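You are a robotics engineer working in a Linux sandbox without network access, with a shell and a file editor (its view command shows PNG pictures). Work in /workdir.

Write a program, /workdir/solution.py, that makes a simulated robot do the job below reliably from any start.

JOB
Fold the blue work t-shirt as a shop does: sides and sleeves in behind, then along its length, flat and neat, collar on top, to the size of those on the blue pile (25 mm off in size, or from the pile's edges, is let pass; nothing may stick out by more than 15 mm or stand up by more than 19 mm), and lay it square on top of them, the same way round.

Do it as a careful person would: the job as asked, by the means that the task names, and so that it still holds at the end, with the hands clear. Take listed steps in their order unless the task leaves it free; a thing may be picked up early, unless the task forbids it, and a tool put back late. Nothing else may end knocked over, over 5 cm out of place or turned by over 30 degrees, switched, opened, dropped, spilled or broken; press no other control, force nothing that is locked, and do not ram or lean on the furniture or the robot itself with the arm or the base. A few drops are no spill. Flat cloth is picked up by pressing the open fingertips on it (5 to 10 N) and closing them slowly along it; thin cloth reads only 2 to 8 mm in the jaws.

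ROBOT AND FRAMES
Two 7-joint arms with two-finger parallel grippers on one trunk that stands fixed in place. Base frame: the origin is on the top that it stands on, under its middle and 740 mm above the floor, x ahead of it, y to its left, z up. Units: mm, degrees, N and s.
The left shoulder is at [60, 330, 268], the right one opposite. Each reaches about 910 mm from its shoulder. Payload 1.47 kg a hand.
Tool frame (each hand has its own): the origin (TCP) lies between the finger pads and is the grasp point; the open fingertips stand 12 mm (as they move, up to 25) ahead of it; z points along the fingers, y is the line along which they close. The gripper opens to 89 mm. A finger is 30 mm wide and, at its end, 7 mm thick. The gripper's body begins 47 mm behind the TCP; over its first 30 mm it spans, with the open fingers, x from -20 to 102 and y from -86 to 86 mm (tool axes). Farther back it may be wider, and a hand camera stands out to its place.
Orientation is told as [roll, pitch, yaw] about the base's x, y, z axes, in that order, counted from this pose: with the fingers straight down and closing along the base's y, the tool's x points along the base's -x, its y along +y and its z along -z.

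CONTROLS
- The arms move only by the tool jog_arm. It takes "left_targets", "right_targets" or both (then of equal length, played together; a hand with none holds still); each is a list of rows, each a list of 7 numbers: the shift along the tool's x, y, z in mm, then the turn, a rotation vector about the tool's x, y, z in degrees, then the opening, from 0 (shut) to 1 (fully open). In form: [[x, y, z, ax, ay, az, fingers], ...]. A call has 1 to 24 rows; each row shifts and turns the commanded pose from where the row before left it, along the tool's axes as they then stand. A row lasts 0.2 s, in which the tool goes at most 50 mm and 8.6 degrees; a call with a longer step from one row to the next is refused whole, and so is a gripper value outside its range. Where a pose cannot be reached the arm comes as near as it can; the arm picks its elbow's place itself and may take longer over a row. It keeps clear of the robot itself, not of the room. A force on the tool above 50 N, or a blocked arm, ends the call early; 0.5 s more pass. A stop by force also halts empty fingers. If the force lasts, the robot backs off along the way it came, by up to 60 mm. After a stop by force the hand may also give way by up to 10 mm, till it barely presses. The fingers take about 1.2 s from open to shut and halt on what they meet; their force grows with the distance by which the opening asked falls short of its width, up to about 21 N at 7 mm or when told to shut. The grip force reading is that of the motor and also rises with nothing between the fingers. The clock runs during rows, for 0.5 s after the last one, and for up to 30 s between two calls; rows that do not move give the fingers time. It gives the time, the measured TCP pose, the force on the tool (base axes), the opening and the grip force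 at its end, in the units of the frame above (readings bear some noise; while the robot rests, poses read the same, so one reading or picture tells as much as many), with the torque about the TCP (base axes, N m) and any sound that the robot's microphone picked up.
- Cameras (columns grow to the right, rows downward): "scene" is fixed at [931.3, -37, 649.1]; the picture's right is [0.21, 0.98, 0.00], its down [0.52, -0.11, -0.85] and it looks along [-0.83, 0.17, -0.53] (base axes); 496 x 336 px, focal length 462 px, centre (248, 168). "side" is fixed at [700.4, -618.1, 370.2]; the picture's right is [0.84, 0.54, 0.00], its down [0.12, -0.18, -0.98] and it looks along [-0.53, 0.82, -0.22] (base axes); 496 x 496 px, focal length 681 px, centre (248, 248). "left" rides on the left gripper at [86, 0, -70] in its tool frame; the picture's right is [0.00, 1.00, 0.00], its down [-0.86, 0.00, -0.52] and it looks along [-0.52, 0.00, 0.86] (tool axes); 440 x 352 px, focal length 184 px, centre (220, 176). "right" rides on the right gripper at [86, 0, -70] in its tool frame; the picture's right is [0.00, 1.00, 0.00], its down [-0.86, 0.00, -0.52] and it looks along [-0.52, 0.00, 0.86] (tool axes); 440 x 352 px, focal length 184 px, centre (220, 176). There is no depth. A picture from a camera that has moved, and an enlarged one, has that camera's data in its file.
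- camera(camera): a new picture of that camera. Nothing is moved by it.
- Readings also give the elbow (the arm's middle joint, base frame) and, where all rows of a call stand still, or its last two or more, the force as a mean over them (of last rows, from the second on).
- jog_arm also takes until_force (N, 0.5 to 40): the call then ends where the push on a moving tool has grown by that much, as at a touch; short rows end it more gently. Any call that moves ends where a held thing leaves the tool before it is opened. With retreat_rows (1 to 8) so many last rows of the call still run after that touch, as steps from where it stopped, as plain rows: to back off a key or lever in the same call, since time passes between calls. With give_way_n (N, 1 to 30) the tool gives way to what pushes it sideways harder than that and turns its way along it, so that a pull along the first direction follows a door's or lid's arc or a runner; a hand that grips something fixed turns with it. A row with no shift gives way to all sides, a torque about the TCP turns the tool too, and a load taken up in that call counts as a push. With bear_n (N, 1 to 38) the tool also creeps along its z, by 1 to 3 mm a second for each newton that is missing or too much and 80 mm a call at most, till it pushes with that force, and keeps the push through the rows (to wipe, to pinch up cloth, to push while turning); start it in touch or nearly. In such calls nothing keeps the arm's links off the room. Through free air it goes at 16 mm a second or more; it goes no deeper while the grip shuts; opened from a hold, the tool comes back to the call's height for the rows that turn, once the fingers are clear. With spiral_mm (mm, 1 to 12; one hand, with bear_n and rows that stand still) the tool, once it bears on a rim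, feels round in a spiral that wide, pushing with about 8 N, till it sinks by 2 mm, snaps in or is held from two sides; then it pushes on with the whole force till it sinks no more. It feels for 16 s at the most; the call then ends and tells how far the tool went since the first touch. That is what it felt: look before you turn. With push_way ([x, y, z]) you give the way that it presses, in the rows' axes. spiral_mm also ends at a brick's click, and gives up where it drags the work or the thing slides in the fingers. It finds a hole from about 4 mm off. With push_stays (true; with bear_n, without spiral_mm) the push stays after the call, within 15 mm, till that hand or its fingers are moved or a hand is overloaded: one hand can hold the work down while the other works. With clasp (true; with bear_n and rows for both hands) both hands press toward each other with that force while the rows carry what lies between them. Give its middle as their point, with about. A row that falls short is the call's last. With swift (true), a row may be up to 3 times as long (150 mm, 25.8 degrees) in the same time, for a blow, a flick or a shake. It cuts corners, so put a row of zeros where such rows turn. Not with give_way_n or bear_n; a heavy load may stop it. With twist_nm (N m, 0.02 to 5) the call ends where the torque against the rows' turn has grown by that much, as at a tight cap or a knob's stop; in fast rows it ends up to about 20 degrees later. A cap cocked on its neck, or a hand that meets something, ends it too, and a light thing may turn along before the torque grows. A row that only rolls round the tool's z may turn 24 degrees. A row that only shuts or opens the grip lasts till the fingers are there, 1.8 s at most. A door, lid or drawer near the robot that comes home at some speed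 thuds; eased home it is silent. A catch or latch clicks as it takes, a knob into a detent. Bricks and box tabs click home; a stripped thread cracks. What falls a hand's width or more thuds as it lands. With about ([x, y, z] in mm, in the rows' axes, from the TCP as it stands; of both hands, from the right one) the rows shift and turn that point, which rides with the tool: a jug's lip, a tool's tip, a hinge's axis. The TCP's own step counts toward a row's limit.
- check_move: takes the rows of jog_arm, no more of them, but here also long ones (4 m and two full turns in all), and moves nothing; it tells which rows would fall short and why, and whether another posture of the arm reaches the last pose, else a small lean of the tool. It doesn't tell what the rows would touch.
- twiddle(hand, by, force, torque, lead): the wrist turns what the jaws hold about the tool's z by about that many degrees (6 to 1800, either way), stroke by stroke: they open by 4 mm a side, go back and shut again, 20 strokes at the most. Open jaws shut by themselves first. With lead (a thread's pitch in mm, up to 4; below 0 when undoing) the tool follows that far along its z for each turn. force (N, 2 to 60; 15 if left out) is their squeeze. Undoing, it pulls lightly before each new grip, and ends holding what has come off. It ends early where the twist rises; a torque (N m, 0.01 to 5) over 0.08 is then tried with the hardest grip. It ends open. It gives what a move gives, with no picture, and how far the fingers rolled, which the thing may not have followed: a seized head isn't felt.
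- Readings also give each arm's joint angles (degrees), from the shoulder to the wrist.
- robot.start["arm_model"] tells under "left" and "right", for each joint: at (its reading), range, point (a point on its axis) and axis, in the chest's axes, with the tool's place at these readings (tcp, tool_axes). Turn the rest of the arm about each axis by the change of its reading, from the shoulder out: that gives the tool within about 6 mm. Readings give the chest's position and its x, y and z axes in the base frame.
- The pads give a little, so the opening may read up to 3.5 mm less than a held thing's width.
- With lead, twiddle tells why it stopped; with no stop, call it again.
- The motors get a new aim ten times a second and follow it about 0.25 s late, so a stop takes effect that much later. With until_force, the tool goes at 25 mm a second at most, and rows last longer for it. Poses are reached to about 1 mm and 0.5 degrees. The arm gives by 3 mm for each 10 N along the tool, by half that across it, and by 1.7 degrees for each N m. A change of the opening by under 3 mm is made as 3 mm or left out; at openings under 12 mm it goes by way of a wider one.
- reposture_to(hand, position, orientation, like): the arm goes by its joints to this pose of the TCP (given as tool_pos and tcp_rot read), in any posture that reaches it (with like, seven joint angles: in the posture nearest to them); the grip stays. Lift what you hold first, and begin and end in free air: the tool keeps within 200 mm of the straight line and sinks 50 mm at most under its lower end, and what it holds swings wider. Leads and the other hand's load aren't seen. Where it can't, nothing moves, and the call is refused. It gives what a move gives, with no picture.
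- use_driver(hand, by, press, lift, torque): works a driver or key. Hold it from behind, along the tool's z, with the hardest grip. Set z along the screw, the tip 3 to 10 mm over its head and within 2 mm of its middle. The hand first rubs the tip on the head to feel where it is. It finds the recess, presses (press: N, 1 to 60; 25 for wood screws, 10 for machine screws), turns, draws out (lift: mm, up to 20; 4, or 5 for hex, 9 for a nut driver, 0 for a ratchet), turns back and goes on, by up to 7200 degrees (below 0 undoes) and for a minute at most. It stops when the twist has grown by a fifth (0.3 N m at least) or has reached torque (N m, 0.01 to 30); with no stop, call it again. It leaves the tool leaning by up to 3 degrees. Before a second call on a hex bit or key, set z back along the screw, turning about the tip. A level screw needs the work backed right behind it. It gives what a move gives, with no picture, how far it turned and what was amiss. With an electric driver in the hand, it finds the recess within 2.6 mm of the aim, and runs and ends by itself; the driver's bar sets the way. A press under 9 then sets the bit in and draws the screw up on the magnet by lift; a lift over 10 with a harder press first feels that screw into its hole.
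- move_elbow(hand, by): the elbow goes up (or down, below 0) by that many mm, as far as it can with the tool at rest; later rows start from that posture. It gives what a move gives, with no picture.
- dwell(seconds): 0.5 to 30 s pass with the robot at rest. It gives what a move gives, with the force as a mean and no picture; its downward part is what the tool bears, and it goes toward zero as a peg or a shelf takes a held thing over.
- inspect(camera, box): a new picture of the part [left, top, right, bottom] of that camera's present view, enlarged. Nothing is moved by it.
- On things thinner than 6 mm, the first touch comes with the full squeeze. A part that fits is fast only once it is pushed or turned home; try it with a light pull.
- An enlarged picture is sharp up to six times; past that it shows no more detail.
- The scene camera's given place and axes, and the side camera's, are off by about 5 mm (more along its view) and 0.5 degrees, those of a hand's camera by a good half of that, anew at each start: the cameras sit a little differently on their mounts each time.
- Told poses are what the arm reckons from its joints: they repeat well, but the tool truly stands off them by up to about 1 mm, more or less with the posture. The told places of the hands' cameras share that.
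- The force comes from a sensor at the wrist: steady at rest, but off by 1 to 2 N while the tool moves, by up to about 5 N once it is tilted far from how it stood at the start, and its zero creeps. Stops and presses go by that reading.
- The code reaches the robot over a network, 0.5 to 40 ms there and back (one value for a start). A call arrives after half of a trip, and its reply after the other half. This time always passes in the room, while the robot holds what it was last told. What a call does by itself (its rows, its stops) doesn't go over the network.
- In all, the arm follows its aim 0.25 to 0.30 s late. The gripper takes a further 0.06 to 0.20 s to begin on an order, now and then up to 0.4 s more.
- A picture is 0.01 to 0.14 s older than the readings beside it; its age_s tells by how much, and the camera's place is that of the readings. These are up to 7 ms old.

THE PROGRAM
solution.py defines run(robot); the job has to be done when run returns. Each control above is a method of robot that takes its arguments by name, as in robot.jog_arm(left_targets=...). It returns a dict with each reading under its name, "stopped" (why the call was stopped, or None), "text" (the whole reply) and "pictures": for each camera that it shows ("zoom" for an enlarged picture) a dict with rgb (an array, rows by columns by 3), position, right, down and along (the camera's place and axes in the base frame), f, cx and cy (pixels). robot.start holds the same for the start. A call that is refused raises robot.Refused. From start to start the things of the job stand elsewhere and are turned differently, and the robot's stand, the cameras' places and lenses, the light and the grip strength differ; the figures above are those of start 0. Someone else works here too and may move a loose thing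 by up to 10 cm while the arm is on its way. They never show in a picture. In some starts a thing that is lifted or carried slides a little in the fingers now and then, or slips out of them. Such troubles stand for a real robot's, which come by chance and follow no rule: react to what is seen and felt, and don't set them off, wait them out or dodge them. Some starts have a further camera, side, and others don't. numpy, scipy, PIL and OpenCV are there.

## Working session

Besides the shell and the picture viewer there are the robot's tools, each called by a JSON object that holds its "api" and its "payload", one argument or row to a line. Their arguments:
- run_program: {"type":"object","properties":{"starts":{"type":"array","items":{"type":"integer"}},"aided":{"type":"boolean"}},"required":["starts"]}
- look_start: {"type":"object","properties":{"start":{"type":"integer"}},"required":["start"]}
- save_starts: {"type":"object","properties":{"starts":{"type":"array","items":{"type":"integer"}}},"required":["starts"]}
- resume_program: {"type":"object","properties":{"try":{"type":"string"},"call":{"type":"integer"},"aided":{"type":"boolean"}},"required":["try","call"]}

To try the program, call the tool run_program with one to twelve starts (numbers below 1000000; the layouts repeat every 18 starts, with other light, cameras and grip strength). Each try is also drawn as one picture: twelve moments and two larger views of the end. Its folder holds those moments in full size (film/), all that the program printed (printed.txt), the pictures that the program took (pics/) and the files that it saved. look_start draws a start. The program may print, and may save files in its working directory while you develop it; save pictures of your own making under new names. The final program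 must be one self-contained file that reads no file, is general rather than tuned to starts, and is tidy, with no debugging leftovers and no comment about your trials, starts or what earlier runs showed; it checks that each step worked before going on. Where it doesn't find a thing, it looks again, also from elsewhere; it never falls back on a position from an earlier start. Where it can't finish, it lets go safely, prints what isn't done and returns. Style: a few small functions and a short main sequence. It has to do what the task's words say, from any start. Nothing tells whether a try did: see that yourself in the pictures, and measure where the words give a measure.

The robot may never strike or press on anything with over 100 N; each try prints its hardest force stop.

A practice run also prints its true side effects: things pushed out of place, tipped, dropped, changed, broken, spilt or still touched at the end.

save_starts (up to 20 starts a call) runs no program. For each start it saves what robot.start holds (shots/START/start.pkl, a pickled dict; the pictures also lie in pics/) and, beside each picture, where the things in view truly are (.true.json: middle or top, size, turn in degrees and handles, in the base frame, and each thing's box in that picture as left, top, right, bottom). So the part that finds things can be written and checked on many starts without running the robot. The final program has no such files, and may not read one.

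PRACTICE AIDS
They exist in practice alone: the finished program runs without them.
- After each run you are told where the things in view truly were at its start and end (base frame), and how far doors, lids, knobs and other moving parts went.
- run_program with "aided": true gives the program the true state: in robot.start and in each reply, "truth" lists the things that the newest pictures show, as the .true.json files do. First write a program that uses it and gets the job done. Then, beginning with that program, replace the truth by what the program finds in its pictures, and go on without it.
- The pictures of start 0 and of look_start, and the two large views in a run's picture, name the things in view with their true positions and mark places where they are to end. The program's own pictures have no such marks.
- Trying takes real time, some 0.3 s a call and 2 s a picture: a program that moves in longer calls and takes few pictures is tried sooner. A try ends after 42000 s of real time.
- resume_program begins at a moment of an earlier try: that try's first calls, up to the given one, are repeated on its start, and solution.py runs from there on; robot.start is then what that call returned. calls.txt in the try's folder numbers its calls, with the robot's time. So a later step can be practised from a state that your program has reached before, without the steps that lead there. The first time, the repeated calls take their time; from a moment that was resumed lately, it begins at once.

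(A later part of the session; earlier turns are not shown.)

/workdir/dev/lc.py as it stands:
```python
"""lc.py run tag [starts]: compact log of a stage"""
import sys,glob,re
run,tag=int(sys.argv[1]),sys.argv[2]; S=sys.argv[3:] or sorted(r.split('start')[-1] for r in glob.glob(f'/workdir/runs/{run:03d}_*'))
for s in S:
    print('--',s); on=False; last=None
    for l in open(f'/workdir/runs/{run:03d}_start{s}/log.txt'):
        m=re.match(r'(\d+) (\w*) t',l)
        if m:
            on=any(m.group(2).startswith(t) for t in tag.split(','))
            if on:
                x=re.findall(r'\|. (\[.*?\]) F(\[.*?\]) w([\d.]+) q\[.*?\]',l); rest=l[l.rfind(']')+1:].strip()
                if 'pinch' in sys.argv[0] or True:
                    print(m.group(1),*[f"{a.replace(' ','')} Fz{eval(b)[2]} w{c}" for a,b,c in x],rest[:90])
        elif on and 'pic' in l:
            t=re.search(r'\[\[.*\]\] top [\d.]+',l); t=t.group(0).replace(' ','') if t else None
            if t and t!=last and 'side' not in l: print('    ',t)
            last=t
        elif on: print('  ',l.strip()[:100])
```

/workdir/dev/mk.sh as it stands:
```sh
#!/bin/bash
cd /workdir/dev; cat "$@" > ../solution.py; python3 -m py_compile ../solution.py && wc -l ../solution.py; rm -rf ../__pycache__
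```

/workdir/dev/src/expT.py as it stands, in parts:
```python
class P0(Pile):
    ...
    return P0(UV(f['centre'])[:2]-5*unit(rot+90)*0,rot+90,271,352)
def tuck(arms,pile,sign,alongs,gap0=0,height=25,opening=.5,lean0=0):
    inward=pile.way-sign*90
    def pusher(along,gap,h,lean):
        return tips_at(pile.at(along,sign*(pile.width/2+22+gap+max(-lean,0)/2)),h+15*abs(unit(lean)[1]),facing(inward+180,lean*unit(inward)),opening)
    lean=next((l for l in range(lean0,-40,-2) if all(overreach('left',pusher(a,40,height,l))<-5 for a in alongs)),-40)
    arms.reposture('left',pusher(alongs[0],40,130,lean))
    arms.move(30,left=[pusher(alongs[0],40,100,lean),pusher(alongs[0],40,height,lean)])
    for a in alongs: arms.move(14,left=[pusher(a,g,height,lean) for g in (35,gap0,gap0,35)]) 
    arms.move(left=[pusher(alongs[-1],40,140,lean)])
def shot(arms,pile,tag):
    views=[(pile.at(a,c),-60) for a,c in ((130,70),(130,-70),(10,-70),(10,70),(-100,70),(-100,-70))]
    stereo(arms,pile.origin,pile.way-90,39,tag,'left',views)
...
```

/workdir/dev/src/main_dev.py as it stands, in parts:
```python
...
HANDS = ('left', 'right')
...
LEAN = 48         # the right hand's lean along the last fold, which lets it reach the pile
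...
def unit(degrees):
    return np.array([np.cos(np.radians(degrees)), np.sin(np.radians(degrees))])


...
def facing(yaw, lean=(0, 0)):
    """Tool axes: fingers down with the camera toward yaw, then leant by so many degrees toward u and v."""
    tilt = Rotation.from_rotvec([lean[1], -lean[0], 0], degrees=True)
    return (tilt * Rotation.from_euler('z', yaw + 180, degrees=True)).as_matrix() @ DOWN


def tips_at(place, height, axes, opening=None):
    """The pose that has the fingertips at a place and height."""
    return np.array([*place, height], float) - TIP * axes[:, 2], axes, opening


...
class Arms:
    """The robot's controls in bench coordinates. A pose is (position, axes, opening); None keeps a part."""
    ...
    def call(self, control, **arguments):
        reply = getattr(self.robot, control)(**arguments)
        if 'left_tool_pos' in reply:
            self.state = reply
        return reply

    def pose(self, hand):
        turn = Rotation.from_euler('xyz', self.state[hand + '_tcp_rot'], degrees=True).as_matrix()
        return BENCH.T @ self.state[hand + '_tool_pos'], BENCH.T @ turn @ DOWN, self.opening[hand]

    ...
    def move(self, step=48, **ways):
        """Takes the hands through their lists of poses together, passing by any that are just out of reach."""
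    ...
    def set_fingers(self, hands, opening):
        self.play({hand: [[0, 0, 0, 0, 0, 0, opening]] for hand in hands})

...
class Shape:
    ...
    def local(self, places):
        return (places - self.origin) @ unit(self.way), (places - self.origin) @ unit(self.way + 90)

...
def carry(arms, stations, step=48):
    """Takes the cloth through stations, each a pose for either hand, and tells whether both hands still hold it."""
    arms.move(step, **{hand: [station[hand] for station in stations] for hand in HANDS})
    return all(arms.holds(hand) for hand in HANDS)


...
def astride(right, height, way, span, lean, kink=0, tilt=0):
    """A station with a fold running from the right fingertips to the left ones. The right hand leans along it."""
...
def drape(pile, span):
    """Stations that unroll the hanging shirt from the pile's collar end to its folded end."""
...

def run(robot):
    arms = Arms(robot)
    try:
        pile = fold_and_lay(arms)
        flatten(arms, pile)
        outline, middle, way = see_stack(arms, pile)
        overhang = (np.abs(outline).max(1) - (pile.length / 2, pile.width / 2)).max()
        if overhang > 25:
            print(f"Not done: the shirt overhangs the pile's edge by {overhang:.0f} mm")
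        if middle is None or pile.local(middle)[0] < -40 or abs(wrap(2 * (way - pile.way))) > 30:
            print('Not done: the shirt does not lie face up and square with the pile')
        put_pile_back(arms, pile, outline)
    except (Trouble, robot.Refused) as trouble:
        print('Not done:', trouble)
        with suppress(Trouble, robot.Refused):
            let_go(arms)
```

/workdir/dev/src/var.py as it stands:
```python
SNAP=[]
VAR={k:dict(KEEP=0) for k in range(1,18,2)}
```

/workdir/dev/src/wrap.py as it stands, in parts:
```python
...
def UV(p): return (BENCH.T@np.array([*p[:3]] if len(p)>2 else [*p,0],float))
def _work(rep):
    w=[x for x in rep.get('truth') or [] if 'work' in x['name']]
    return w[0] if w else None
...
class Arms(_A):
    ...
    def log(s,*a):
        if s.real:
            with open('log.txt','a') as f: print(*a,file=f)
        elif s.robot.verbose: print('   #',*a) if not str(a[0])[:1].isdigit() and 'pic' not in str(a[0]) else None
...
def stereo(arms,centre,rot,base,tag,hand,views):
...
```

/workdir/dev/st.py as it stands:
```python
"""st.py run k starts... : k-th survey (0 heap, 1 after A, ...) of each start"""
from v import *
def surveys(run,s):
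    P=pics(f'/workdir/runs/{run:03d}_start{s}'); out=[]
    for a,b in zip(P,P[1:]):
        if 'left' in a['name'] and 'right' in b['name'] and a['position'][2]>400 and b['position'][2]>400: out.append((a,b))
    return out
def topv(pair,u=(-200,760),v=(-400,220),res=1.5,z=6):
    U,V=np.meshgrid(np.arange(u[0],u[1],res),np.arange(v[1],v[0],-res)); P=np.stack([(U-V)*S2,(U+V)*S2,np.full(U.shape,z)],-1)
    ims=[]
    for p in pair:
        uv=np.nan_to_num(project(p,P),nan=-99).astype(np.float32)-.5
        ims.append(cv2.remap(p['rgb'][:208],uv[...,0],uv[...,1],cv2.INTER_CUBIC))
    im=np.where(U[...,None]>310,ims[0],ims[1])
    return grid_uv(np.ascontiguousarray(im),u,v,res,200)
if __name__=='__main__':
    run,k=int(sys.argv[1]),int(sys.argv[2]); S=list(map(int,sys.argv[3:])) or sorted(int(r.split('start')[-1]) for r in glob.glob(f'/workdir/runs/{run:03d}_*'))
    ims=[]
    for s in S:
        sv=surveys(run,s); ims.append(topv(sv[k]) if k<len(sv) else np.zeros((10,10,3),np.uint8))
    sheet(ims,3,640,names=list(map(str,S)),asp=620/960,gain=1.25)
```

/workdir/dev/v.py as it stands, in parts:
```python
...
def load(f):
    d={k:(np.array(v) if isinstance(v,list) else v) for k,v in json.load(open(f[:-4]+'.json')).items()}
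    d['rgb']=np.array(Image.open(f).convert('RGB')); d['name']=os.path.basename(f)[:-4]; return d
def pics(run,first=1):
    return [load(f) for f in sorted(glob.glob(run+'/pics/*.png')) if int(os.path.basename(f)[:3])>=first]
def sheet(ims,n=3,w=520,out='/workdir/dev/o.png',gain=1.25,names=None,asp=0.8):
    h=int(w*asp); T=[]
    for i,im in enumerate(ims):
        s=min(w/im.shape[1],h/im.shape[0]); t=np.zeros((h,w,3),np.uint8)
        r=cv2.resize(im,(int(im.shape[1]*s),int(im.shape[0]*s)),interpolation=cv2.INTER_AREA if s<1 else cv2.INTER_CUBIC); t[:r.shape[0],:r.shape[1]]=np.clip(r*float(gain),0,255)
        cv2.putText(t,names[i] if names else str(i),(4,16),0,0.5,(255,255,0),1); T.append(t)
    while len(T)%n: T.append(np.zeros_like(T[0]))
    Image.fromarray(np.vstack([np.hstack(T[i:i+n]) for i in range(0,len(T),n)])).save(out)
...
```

```bash
cd /workdir/dev; python3 hc2.py 30 | sort | cut -c1-4,68-; python3 tn.py 27,30 | sed 's/pulled.*sag/sag/' | sort; python3 me.py 30; cp o.png o1.png; python3 hm.py 30 end; grep -H -E 'TROUBLE|REFUSED|short' ../runs/030_*/log.txt | cut -c1-200
```

```text
258 4] w2.9 | B corner-grip [ -7 -75] flapB 108 | flapC wall 101 front 83 | end [-75. 101.] [ 62. 104.]
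259 ] w3.9 | B corner-grip [ -15 -102] flapB 111 | flapC wall 103 front 97 | end [-107.  119.] [ 6. 94.]
260 ] w2.3 | B corner-grip [ -7 -97] flapB 113 | flapC wall 116 front 97 | end [-51. 116.] [ 57. 111.]
261 ] w3.6 | B corner-grip [ -4 -99] flapB 109 | flapC wall 116 front 115 | end [-52.  99.] [44. 98.]
262 ] w3.6 | B corner-grip [-10 -92] flapB 97 | flapC wall 94 front 86 | end [-93. 113.] [ 54. 104.]
263 5] w3.6 | B corner-grip [ -10 -103] flapB 115 | flapC wall 114 front 94 | end [-50. 123.] [ 15. 101.]
264 ] w3.9 | B corner-grip [  -3 -102] flapB 112 | flapC wall 109 front 107 | end [-31. 109.] [ 72. 107.]
265 4] w3.6 | B corner-grip [  -2 -109] flapB 121 | flapC wall 101 front 78 | end [-81. 115.] [ 20. 107.]
266 ] w3.6 | B corner-grip [-12 -91] flapB 99 | flapC wall 99 front 93 | end [-49. 108.] [ 55. 114.]
267 ] w3.2 | B corner-grip [ -2 -98] flapB 114 | flapC wall 103 front 97 | end [-81. 113.] [ 41. 106.]
268 ] w4.3 | B corner-grip [-12 -90] flapB 98 | flapC wall 104 front 90 | end [-103.   91.] [59. 94.]
269 ] w4.4 | B corner-grip [  4 -92] flapB 107 | flapC wall 117 front 117 | end [-61. 115.] [ 41. 101.]
234 B span 590 sag 11 sleeve -89 | C span 612 pulled 639 T 2.4 w 3.3,3.3
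235 B span 593 sag -5 sleeve -76 | C span 608 pulled 637 T 2.3 w 3.5,4.1
236 B span 578 sag -11 sleeve -75 | C span 604 pulled 634 T 1.7 w 3.6,3.1
237 B span 588 sag 1 sleeve -71 | C span 602 pulled 631 T 1.8 w 3.9,3.9
238 B span 609 sag 3 sleeve -33 | C span 614 pulled 645 T 2.6 w 4.0,4.3
239 B span 592 sag 5 sleeve -62 | C span 609 pulled 636 T 2.2 w 3.6,2.7
240 B span 594 sag 2 sleeve -71 | C span 620 pulled 648 T 2.2 w 3.3,3.7
241 B span 590 sag -4 sleeve -49 | C span 613 pulled 640 T 2.2 w 3.9,3.3
242 B span 568 sag -8 sleeve -85 | C span 606 pulled 634 T 1.4 w 3.8,4.5
243 B span 598 sag 7 sleeve -40 | C span 610 pulled 638 T 2.0 w 3.7,3.7
244 B span 594 sag 4 sleeve -59 | C span 606 pulled 636 T 2.0 w 3.6,3.2
245 B span 568 sag 6 sleeve -63 | C span 605 pulled 630 T 2.0 w 3.2,4.0
258 B span 582 sag -1 sleeve -77 | C span 601 pulled 630 T 2.0 w 4.0,3.5
259 B span 591 sag -1 sleeve -103 | C span 612 pulled 640 T 2.3 w 4.3,3.9
260 B span 586 sag 4 sleeve -79 | C span 609 pulled 637 T 1.9 w 4.4,3.6
261 B span 594 sag -6 sleeve -78 | C span 612 pulled 638 T 1.5 w 4.1,4.1
262 B span 582 sag 4 sleeve -16 | C span 610 pulled 639 T 3.1 w 3.6,3.6
263 B span 597 sag -6 sleeve -103 | C span 609 pulled 640 T 2.0 w 3.6,4.8
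264 B span 587 sag -8 sleeve -83 | C span 614 pulled 642 T 1.6 w 3.9,3.1
265 B span 574 sag 1 sleeve -85 | C span 606 pulled 633 T 2.2 w 3.6,3.6
266 B span 596 sag -8 sleeve -67 | C span 608 pulled 637 T 2.3 w 3.6,3.6
267 B span 584 sag 3 sleeve -86 | C span 606 pulled 639 T 2.4 w 4.8,2.8
268 B span 593 sag -4 sleeve -74 | C span 617 pulled 644 T 1.9 w 3.6,4.0
269 B span 607 sag -8 sleeve -80 | C span 615 pulled 643 T 2.3 w 4.0,3.6
258  W289 [-136,153] L371 [-177,194] | -126/139 -125/141 -127/143 -134/146 -135/151 | fold -175 -176 -170 | (138,-158) (144,170) (-135,147) (-110,-175) (10,169) top 33
259  W284 [-145,139] L370 [-191,179] | -138/132 -134/134 -137/134 -143/136 -144/138 | fold -186 -191 -184 | (133,152) (-141,148) (-122,-176) (128,-170) (-6,153) top 38
260  W294 [-153,141] L375 [-175,200] | -131/131 -135/130 -136/133 -147/137 -153/139 | fold -172 -174 -172 | (128,-160) (139,172) (-150,154) (-110,-176) (9,177) top 30
261  W295 [-152,143] L367 [-170,197] | -132/128 -131/127 -135/132 -143/139 -152/142 | fold -165 -169 -170 | (121,-163) (140,172) (-146,153) (-118,-158) (23,177) top 32
262  W285 [-144,141] L372 [-190,182] | -134/132 -136/136 -136/140 -143/141 -143/135 | fold -183 -189 -187 | (132,163) (-140,150) (-134,-172) (131,-184) (4,160) top 34
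263  W282 [-133,149] L374 [-197,177] | -128/136 -128/134 -128/139 -131/143 -133/149 | fold -189 -196 -191 | (129,152) (-121,136) (-112,-179) (124,-179) (2,154) top 34
264  W286 [-137,149] L363 [-180,183] | -128/134 -126/137 -131/143 -137/147 -135/149 | fold -172 -180 -176 | (145,156) (-130,142) (-123,-163) (133,-167) (-0,159) top 36
265  W285 [-152,133] L367 [-188,179] | -137/128 -137/126 -144/127 -150/130 -152/132 | fold -184 -188 -179 | (127,-172) (134,151) (-147,148) (-131,-179) (11,163) top 31
266  W281 [-142,139] L370 [-185,185] | -138/135 -137/137 -138/134 -140/136 -140/138 | fold -180 -185 -178 | (136,-171) (138,160) (-136,155) (-130,-175) (17,168) top 34
267  W290 [-148,142] L362 [-184,178] | -136/129 -133/132 -143/135 -146/135 -141/140 | fold -179 -184 -183 | (122,-174) (146,156) (-134,154) (-123,-172) (32,162) top 31
268  W311 [-162,149] L380 [-194,186] | -130/138 -132/142 -146/148 -161/143 -150/140 | fold -191 -192 -189 | (136,-173) (127,161) (-144,130) (-121,-183) (-3,157) top 33
269  W295 [-150,145] L371 [-192,179] | -139/132 -135/136 -140/138 -149/142 -149/143 | fold -190 -191 -187 | (132,-175) (137,158) (-145,129) (-118,-182) (15,136) top 30
30/258 end top 33 med 24 p99 34  (-75,101,4) (62,104,9) (-52,90,14) (43,102,11) (10,169,2)
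30/259 end top 38 med 28 p99 41  (-107,119,3) (6,94,13) (-53,83,17) (-10,79,13) (-6,153,2)
30/260 end top 30 med 24 p99 32  (-51,116,7) (57,111,15) (-36,98,14) (17,92,5) (9,177,2)
30/261 end top 32 med 16 p99 24  (-52,99,11) (44,98,6) (-60,106,16) (16,93,1) (23,177,2)
30/262 end top 34 med 22 p99 35  (-93,113,3) (54,104,5) (-34,76,23) (-13,72,14) (4,160,2)
30/263 end top 34 med 28 p99 38  (-50,123,9) (15,101,7) (-58,80,26) (-18,69,6) (2,154,2)
30/264 end top 36 med 18 p99 30  (-31,109,8) (72,107,4) (-26,97,18) (-34,65,7) (-0,159,3)
30/265 end top 31 med 23 p99 30  (-81,115,4) (20,107,10) (-79,59,15) (-34,93,3) (11,163,3)
30/266 end top 34 med 26 p99 38  (-49,108,7) (55,114,5) (-77,66,17) (-21,77,9) (17,168,2)
30/267 end top 31 med 20 p99 29  (-81,113,7) (41,106,10) (-79,66,16) (37,105,12) (32,162,2)
30/268 end top 33 med 24 p99 35  (-103,91,3) (59,94,9) (-19,87,14) (-7,87,6) (-3,157,2)
30/269 end top 30 med 20 p99 29  (-61,115,8) (41,101,2) (-70,78,22) (8,68,12) (15,136,2)
```

View /workdir/dev/o.png

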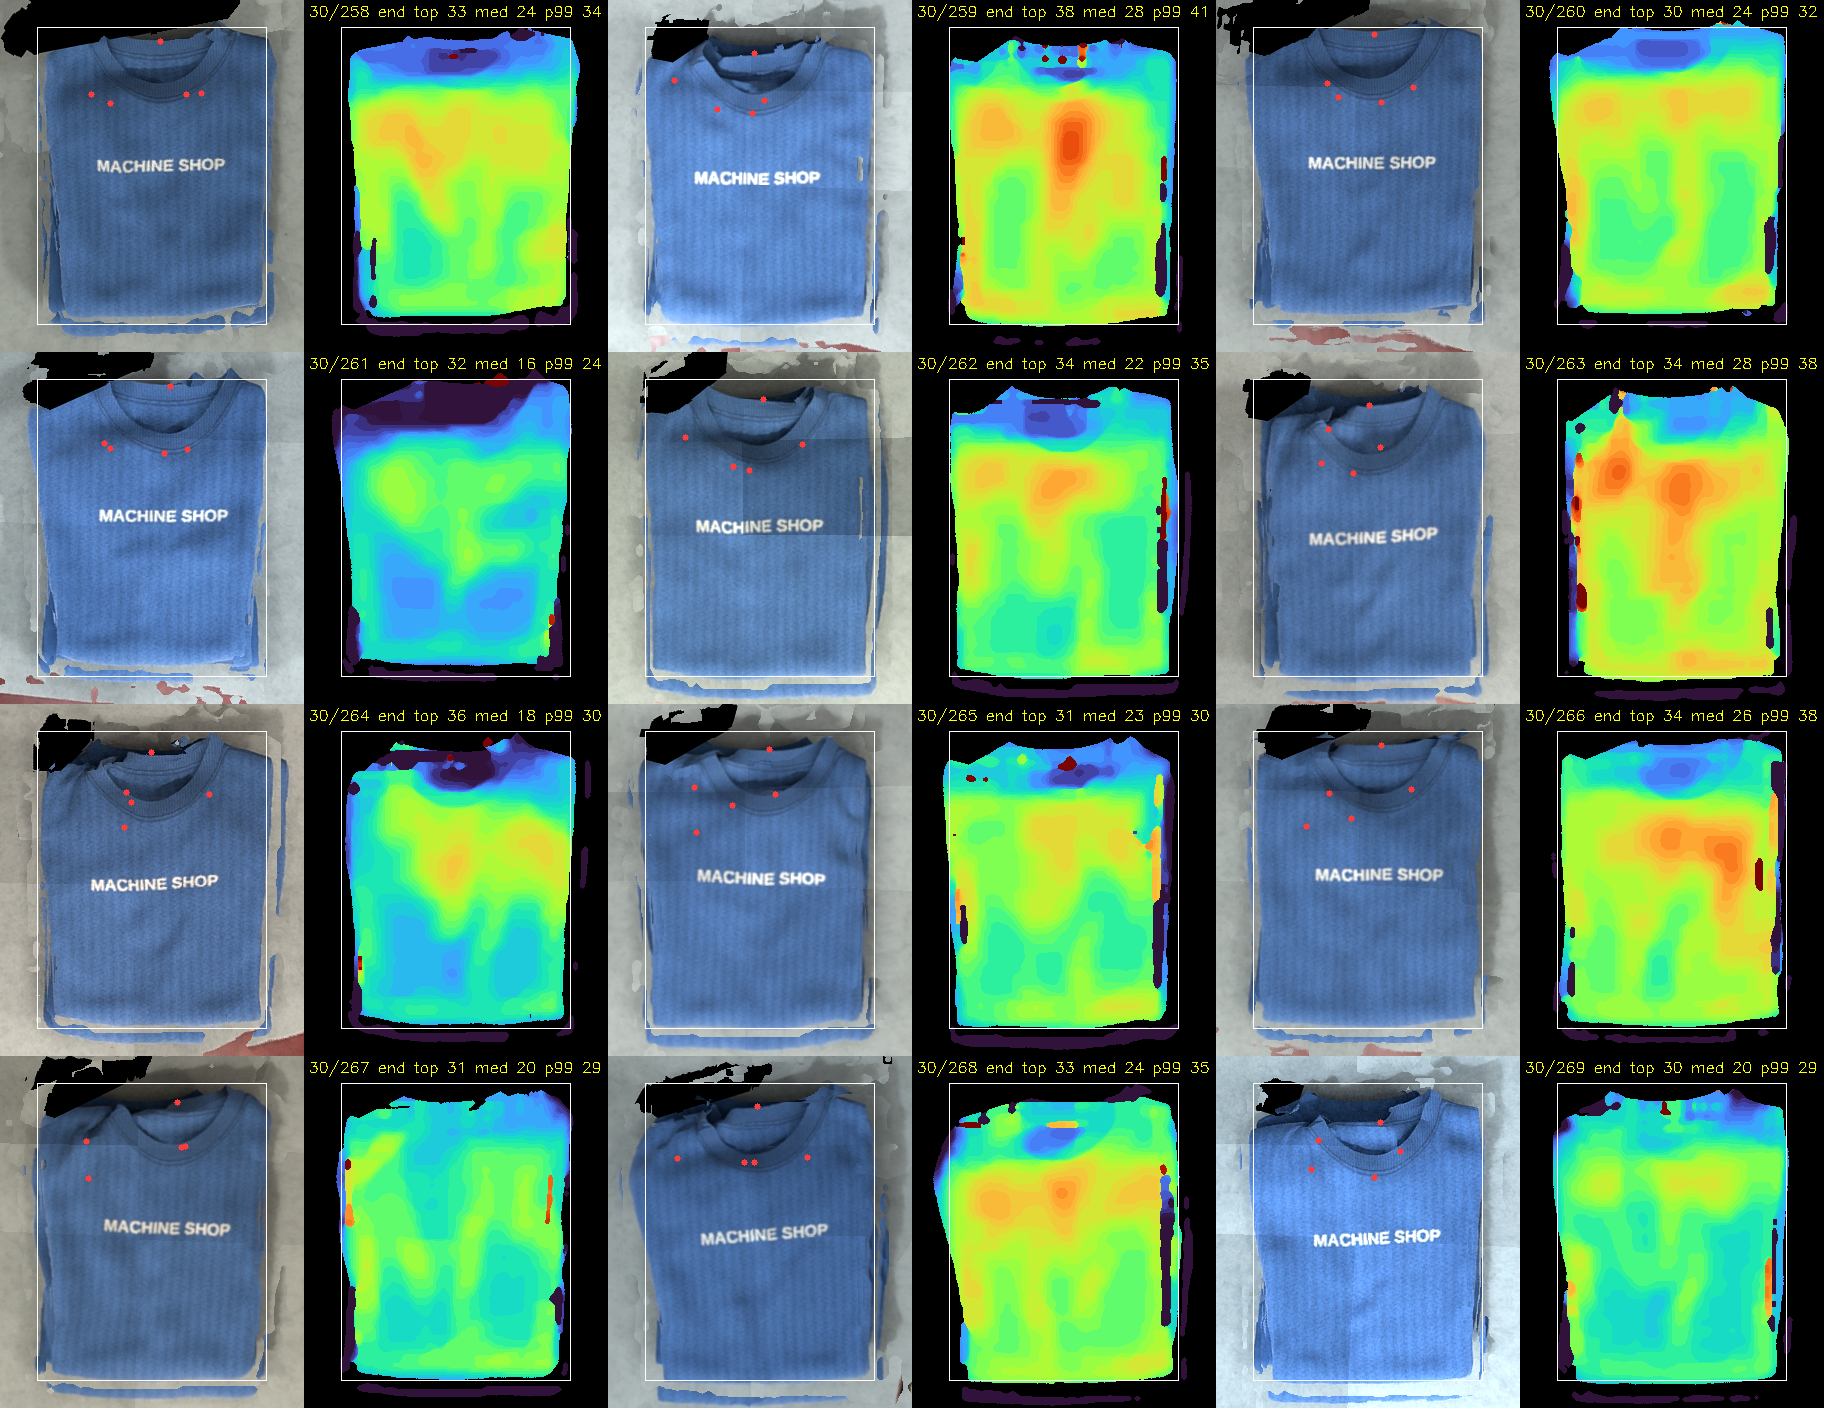

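```bash
cd /workdir/dev; python3 lc.py 30 fold,lay,find_shirt,push 268 | cut -c1-150 | tail -50; grep -E 'SHIRT|PILE|DRAPE' ../runs/030_start268/log.txt | tail -4; python3 - <<'E'
from st import *
ims=[];names=[]
sv=surveys(30,268)
for p in sv[-4:-1]: ims.append(topv(p)); names.append('268')
S=pickle.load(open('/workdir/runs/030_start268/stereo.pkl','rb'))[-1]
for i in (0,3,1): ims.append(S['Z'][i]['rgb']); names.append('z')
sheet(ims,3,640,names=names,asp=.75,gain=1.35)
E
```

```text
41 [554,104,314] Fz-0.3 w26.3 [-53,-154,120] Fz-0.4 w26.6 
42 [538,-106,120] Fz-0.1 w26.3 [-53,-154,120] Fz-0.2 w26.6 
45 [538,-105,5] Fz-0.1 w40.3 [-51,-153,7] Fz0.2 w40.3 
46 [540,-107,2] Fz9.7 w3.6 [-51,-152,4] Fz7.5 w4.3 
47 [579,-356,299] Fz-1.0 w3.6 [-36,-324,223] Fz-0.7 w4.0 
   TENSION fold_wall_side 0.47 span 620
48 [589,-356,305] Fz-1.5 w3.6 [-45,-324,225] Fz-0.7 w4.0 
   TENSION fold_wall_side 1.56 span 640
49 [521,-22,7] Fz0.9 w3.6 [-93,-71,6] Fz1.0 w4.0 
50 [522,-22,7] Fz1.6 w26.3 [-93,-71,7] Fz0.8 w26.6 
51 [523,-12,99] Fz-0.3 w26.3 [-90,-70,102] Fz-0.3 w26.6 
54 [554,104,314] Fz-0.3 w26.3 [-91,-70,102] Fz-0.2 w26.6 
     [[-105,-161,2],[-80,-381,-47],[460,-397,-120],[448,-221,6],[558,-128,2]]top27.0
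56 [554,104,314] Fz-0.3 w26.3 [205,-319,314] Fz-0.9 w26.6 
   SHIRT [ 392. -147.] 5.0 W [127. 128. 129. 125. 130. 122.] F [-169. -181. -193. -202. -211. -217.] um
58 [554,104,314] Fz-0.4 w26.3 [-67,-303,119] Fz0.0 w26.6 
59 [546,-255,120] Fz-0.3 w26.3 [-67,-303,120] Fz-0.1 w26.6 
62 [546,-257,6] Fz-0.1 w40.3 [-67,-303,10] Fz0.2 w40.0 
63 [547,-259,2] Fz8.0 w3.6 [-68,-303,6] Fz9.6 w4.0 
64 [555,-23,279] Fz-1.3 w3.6 [-78,-129,228] Fz-0.7 w4.0 
   TENSION fold_front_side 1.91 span 644
   TENSION fold_front_side 1.91 span 644
65 [541,-305,8] Fz0.7 w3.6 [-80,-338,7] Fz2.2 w4.0 
66 [540,-306,8] Fz0.0 w26.6 [-81,-338,6] Fz1.2 w26.6 
67 [544,-318,102] Fz0.0 w26.6 [-76,-350,98] Fz-0.9 w26.6 
70 [554,105,314] Fz-0.4 w26.6 [-76,-350,98] Fz-0.8 w26.6 
     [[-103,-190,2],[-90,-261,2],[439,-101,10],[437,-238,13],[559,-192,2]]top26.0
72 [554,105,314] Fz-0.4 w26.6 [205,-319,314] Fz-0.6 w26.6 
   SHIRT [ 388. -203.] 2.1 W [135. 140. 143. 133. 134. 131.] F [-131. -122. -115. -121. -123. -131.] um
74 [948,-18,130] Fz0.3 w26.6 [204,-320,314] Fz-0.9 w26.6 
75 [946,-17,1] Fz-0.2 w61.6 [204,-320,314] Fz-0.8 w26.6 
76 [878,-56,2] Fz0.5 w61.6 [204,-320,314] Fz-0.8 w26.6 
77 [901,-51,10] Fz0.2 w61.6 [204,-320,314] Fz-0.8 w26.6 
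78 [901,-52,139] Fz-0.2 w61.6 [204,-320,314] Fz-0.9 w26.6 
   PUSH [49. -6.]
81 [554,104,315] Fz-0.2 w61.6 [204,-320,314] Fz-0.8 w26.6 
83 [554,104,314] Fz-0.2 w61.6 [204,-320,314] Fz-0.8 w26.6 
   SHIRT [ 388. -203.] 2.2 W [136. 141. 144. 134. 134. 131.] F [-130. -122. -116. -121. -123. -131.] um
85 [540,-201,200] Fz-0.3 w61.6 [204,-320,314] Fz-0.9 w26.6 
86 [540,-200,200] Fz-0.4 w61.6 [209,-131,70] Fz0.9 w26.6 
87 [212,-261,70] Fz-0.3 w61.6 [208,-131,70] Fz0.8 w26.6 
90 [214,-261,5] Fz0.1 w61.6 [208,-131,17] Fz1.2 w61.9 
91 [213,-264,5] Fz8.3 w7.2 [211,-139,14] Fz14.4 w7.6 
   DRAPE span 132 [(64, -6), (58, -8), (48, -17), (48, -20), (48, -12), (48, -6)]
92 [532,-153,395] Fz-1.4 w6.8 [402,-131,401] Fz-0.2 w6.8 
93 [748,107,394] Fz-1.0 w6.8 [619,77,406] Fz-1.2 w6.8 
94 [818,-196,57] Fz0.6 w6.8 [690,-226,65] Fz1.5 w6.8 
95 [818,-196,57] Fz-0.3 w26.6 [690,-225,64] Fz0.1 w26.6 
96 [788,-239,147] Fz-0.4 w26.6 [660,-268,154] Fz-0.1 w26.6 
97 [787,-238,146] Fz-0.5 w26.6 [350,-300,220] Fz0.0 w26.6 
SHIRT [ 388. -203.] 2.1 W [135. 140. 143. 133. 134. 131.] F [-131. -122. -115. -121. -123. -131.] umax 586.0 room 49 bring_pile
PILE [718.1 -56.2] 13.1 272 355
SHIRT [ 388. -203.] 2.2 W [136. 141. 144. 134. 134. 131.] F [-130. -122. -116. -121. -123. -131.] umax 586.0 room 1 lay_on_pile
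DRAPE span 132 [(64, -6), (58, -8), (48, -17), (48, -20), (48, -12), (48, -6)]
```

View /workdir/dev/o.png

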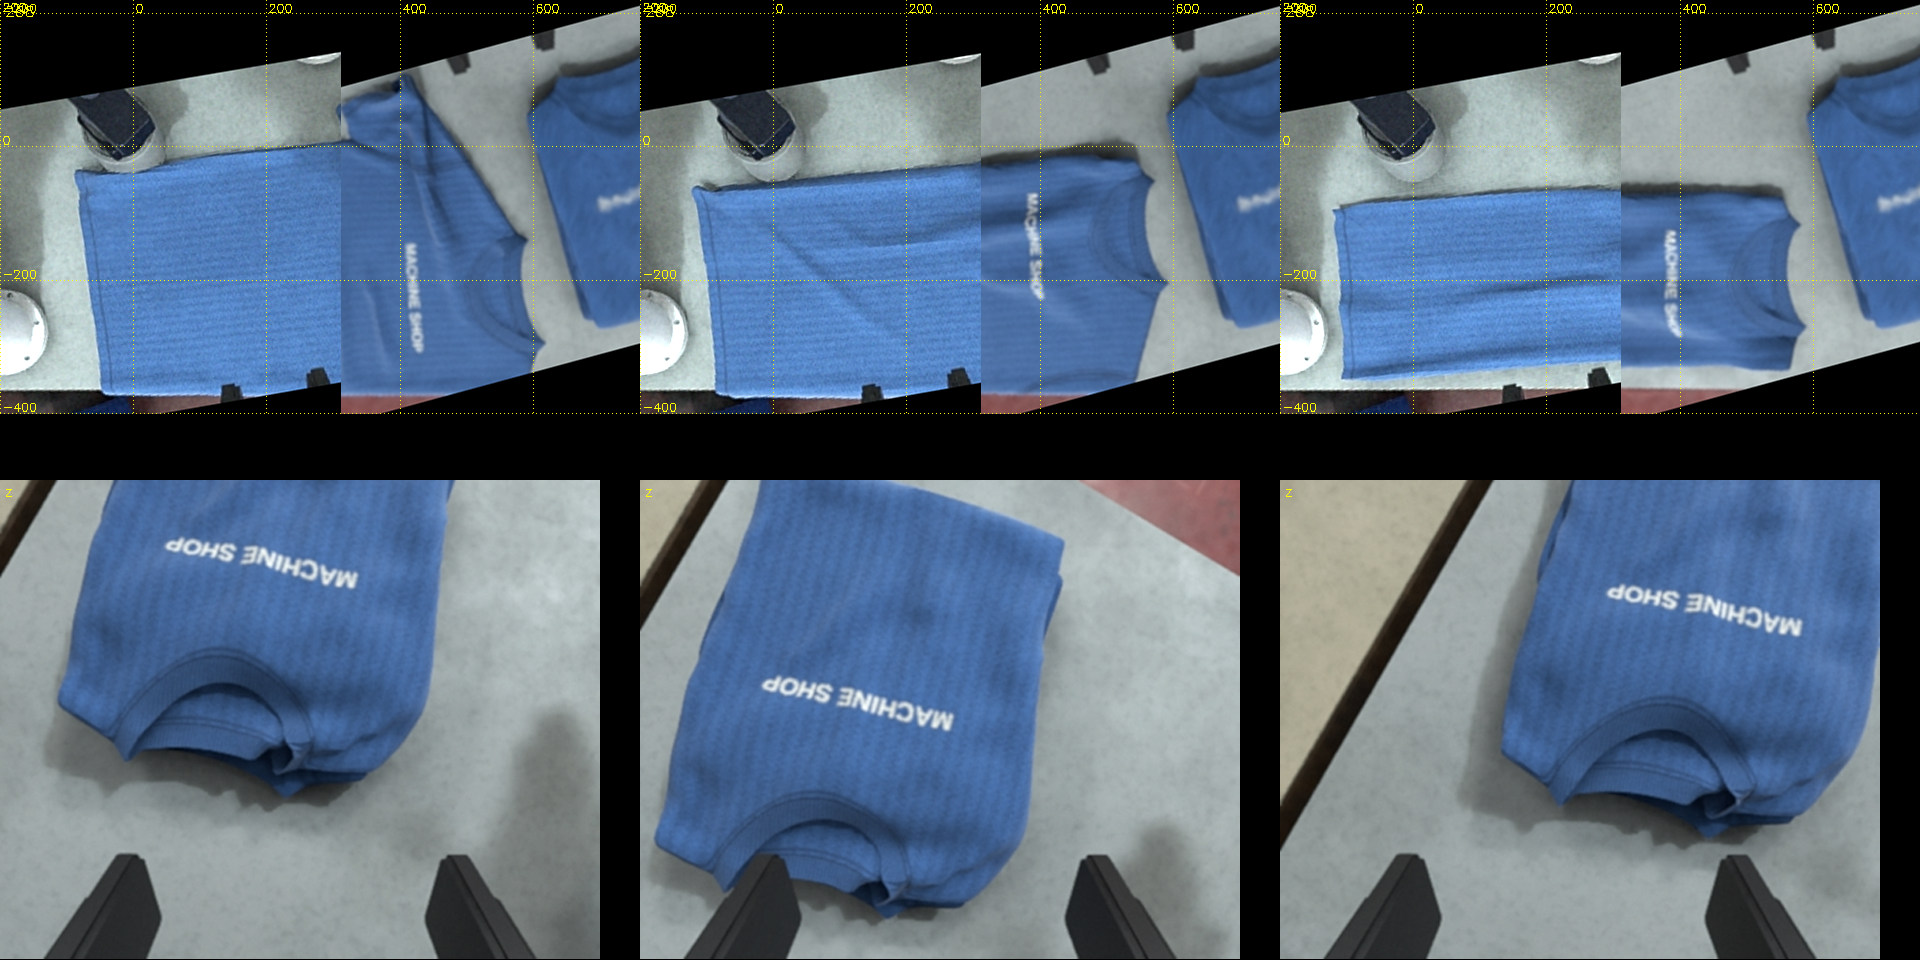

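```bash
cd /workdir/dev; python3 - <<'E'
s=open('src/expT.py').read()
s=s[:s.index('def tuck(')]+s[s.index('def shot('):s.index('def run(')]
open('src/expbase.py','w').write(s)
E
cat > src/expU.py <<'E'
def peek(arms,note):
    arms.log('PEEK',note)
    for c in ('scene','side','left','right'):
        try: r=arms.call('camera',camera=c)
        except arms.robot.Refused: continue
        w=_work(r)
        if w and c=='left':
            L=lambda k:(*np.round(arms.P.local(UV(k)[:2])).astype(int).tolist(),round(k[2]-39))
            arms.log('   T own',[L(k) for k in w['own_corners']],'neck',L(w['neck']),'corners',[L(k) for k in w['corners']])
def finish(arms,pile,tag):
    arms.set_fingers(HANDS, 0.3)
    back, aside = unit(pile.way + 180), unit(pile.way + 90)
    arms.move(**{hand: [(arms.pose(hand)[0] + [*(25 * back + 10 * aside), 12], None, None),
                          (arms.pose(hand)[0] + [*(35 * back + 40 * aside), 90], None, None)] for hand in HANDS})
    arms.move(right=[tips_at((350, -300), 220, facing(0, (40, 0)))])
    shot(arms,pile,tag)
def run(robot):
    arms=Arms(robot); pile=arms.P=P0((718.1,-56.2),103.1,272,355); span=132; arms.tag='D'
    peek(arms,'up')
    first,*rest=drape(pile,span)
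    carry(arms,[astride((500, -40), 400, 5, span, LEAN + 4), first], 40); peek(arms,'first')
    arms.call('dwell',seconds=1.5); peek(arms,'dwell')
    for k,st in enumerate(rest[:2]): carry(arms,[st],36); peek(arms,k)
    carry(arms,rest[2:],36)
    finish(arms,pile,'laid')
E
./mk.sh src/main_dev.py src/wrap.py src/var.py src/expbase.py src/expU.py; ls ../runs/030_start268/pics | head -8
```

```text
862 ../solution.py
000_left.json
000_left.png
000_right.json
000_right.png
000_scene.json
000_scene.png
000_side.json
000_side.png
```

{"api": "resume_program", "payload": {
  "try": "030_start268",
  "call": 92,
  "aided": true
}}

```text
start 268: the program ran to its end; ended at 205 s after 41 calls; force stops 0; side effects: none; picture: runs/031_start268/film.png
truly, at the start (base frame, mm): blue work t-shirt middle [278.0, 27.0, 17.0], its own corners (two of the hem, then the upper outer ends) [[257.0, -177.0, 2.0], [300.0, 2.0, 6.0], [302.0, -80.0, 1.0], [83.0, -173.0, 3.0]], the middle of its top edge [78.0, 42.0, 6.0], 29% lying open; folded blue t-shirt middle [534.0, 442.0, 29.0], turned 61.0 degrees; folded blue t-shirt middle [529.0, 438.0, 9.0], turned 58.0 degrees
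truly, at the end (base frame, mm): blue work t-shirt middle [558.0, 462.0, 54.0], its own corners (two of the hem, then the upper outer ends) [[421.0, 436.0, 42.0], [480.0, 575.0, 44.0], [466.0, 516.0, 72.0], [457.0, 504.0, 47.0]], the middle of its top edge [423.0, 558.0, 41.0], 28% lying open; folded blue t-shirt middle [543.0, 468.0, 29.0], turned 58.0 degrees; folded blue t-shirt middle [540.0, 469.0, 9.0], turned 56.0 degrees
```

```bash
cd /workdir/dev; grep -E 'PEEK|   T | D t' ../runs/031_start268/log.txt | cut -c1-230; python3 me.py 31 laid; python3 - <<'E'
from v import *
P=pics('/workdir/runs/031_start268'); P=[p for p in P if 'zoom' not in p['name']]
print([p['name'] for p in P])
P=[p for p in P if 'scene' not in p['name']]
sheet([p['rgb'] for p in P],4,470,names=[p['name'] for p in P],asp=.85,gain=1.3)
E
```

```text
PEEK up
   T own [(2, 346, 50), (-32, 205, 60), (2, 284, 103), (-39, 261, 88)] neck (6, 234, 25) corners [(-19, 117, 51), (85, 346, 47), (-1, 396, 131), (-103, 184, 129)]
5 D t177.1 r50 |l [747, 105, 394] F[0.0, 0.1, -0.9] w6.8 q[7, 4, -45, 82, 3, 95, 21] |r [620, 77, 406] F[-0.6, 0.4, -1.3] w6.8 q[64, 50, 9, 46, -19, 20, 13]  
PEEK first
   T own [(151, 66, 50), (156, -53, 58), (162, 3, 96), (131, 0, 86)] neck (192, -9, 25) corners [(109, -109, 87), (214, -114, 47), (198, 121, 69), (124, 117, 128)]
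10 D t179.3 r77 |l [747, 105, 394] F[0.0, 0.1, -0.9] w6.8 q[7, 4, -45, 82, 3, 95, 21] |r [620, 77, 406] F[-0.6, 0.5, -1.2] w6.8 q[64, 50, 9, 46, -19, 20, 13]  
PEEK dwell
   T own [(144, 65, 50), (154, -53, 58), (158, 3, 96), (125, 0, 87)] neck (189, -8, 25) corners [(108, -108, 87), (210, -117, 47), (193, 118, 67), (118, 117, 128)]
15 D t181.2 r100 |l [751, 101, 336] F[-0.1, -0.1, -1.0] w6.8 q[8, 2, -44, 93, 2, 85, 23] |r [623, 70, 344] F[-0.3, 0.3, -0.6] w6.8 q[63, 52, 10, 48, -18, 23, 12]  
PEEK 0
   T own [(136, 70, 2), (150, -53, 5), (154, 2, 37), (126, 3, 23)] neck (152, -21, 2) corners [(102, -113, 30), (200, -124, 18), (212, 106, 4), (107, 120, 68)]
20 D t183.6 r133 |l [779, -22, 211] F[0.1, -0.1, -0.6] w6.8 q[10, 17, -37, 97, 11, 69, 28] |r [650, -50, 221] F[-0.5, 0.2, -0.1] w6.8 q[56, 55, 8, 55, -16, 22, 11]  
PEEK 1
   T own [(139, 70, 2), (142, -55, 3), (154, -6, 4), (138, 8, 2)] neck (151, -22, 2) corners [(12, -133, 111), (200, -123, 12), (196, 133, -3), (11, 118, 142)]
25 D t185.8 r168 |l [820, -194, 56] F[-0.2, 1.1, 0.6] w6.8 q[8, 52, -28, 70, 24, 64, 37] |r [689, -225, 66] F[-0.4, 1.3, 1.3] w6.8 q[38, 76, 22, 45, -14, 14, -11]  
26 D t187.7 r194 |l [819, -194, 56] F[-0.1, 0.3, -0.3] w26.6 q[8, 52, -28, 70, 24, 64, 37] |r [690, -224, 64] F[-0.7, 0.1, 0.4] w26.6 q[38, 76, 21, 44, -14, 15, -11]  
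27 D t189.6 r209 |l [789, -237, 146] F[-0.1, 0.1, -0.6] w26.6 q[11, 47, -28, 62, 21, 76, 43] |r [658, -267, 153] F[-0.6, 0.2, 0.1] w26.6 q[28, 57, 25, 67, -14, 14, -12]  
28 D t192.5 r210 |l [789, -236, 145] F[0.1, 0.1, -0.3] w26.6 q[11, 47, -28, 62, 21, 76, 43] |r [350, -301, 220] F[-0.9, -0.1, 0.2] w26.6 q[-3, -11, 49, 140, 42, 10, -36]  
268  W303 [-154,149] L370 [-194,176] | -130/138 -129/143 -141/149 -154/147 -150/146 | fold -194 -191 -188 | (137,-169) (132,166) (-153,127) (-114,-182) (13,149) top 41
['117_scene', '118_side', '119_left', '120_right', '122_scene', '123_side', '124_left', '125_right', '127_scene', '128_side', '129_left', '130_right', '132_scene', '133_side', '134_left', '135_right', '137_scene', '138_side', '139_left', '140_right']
```

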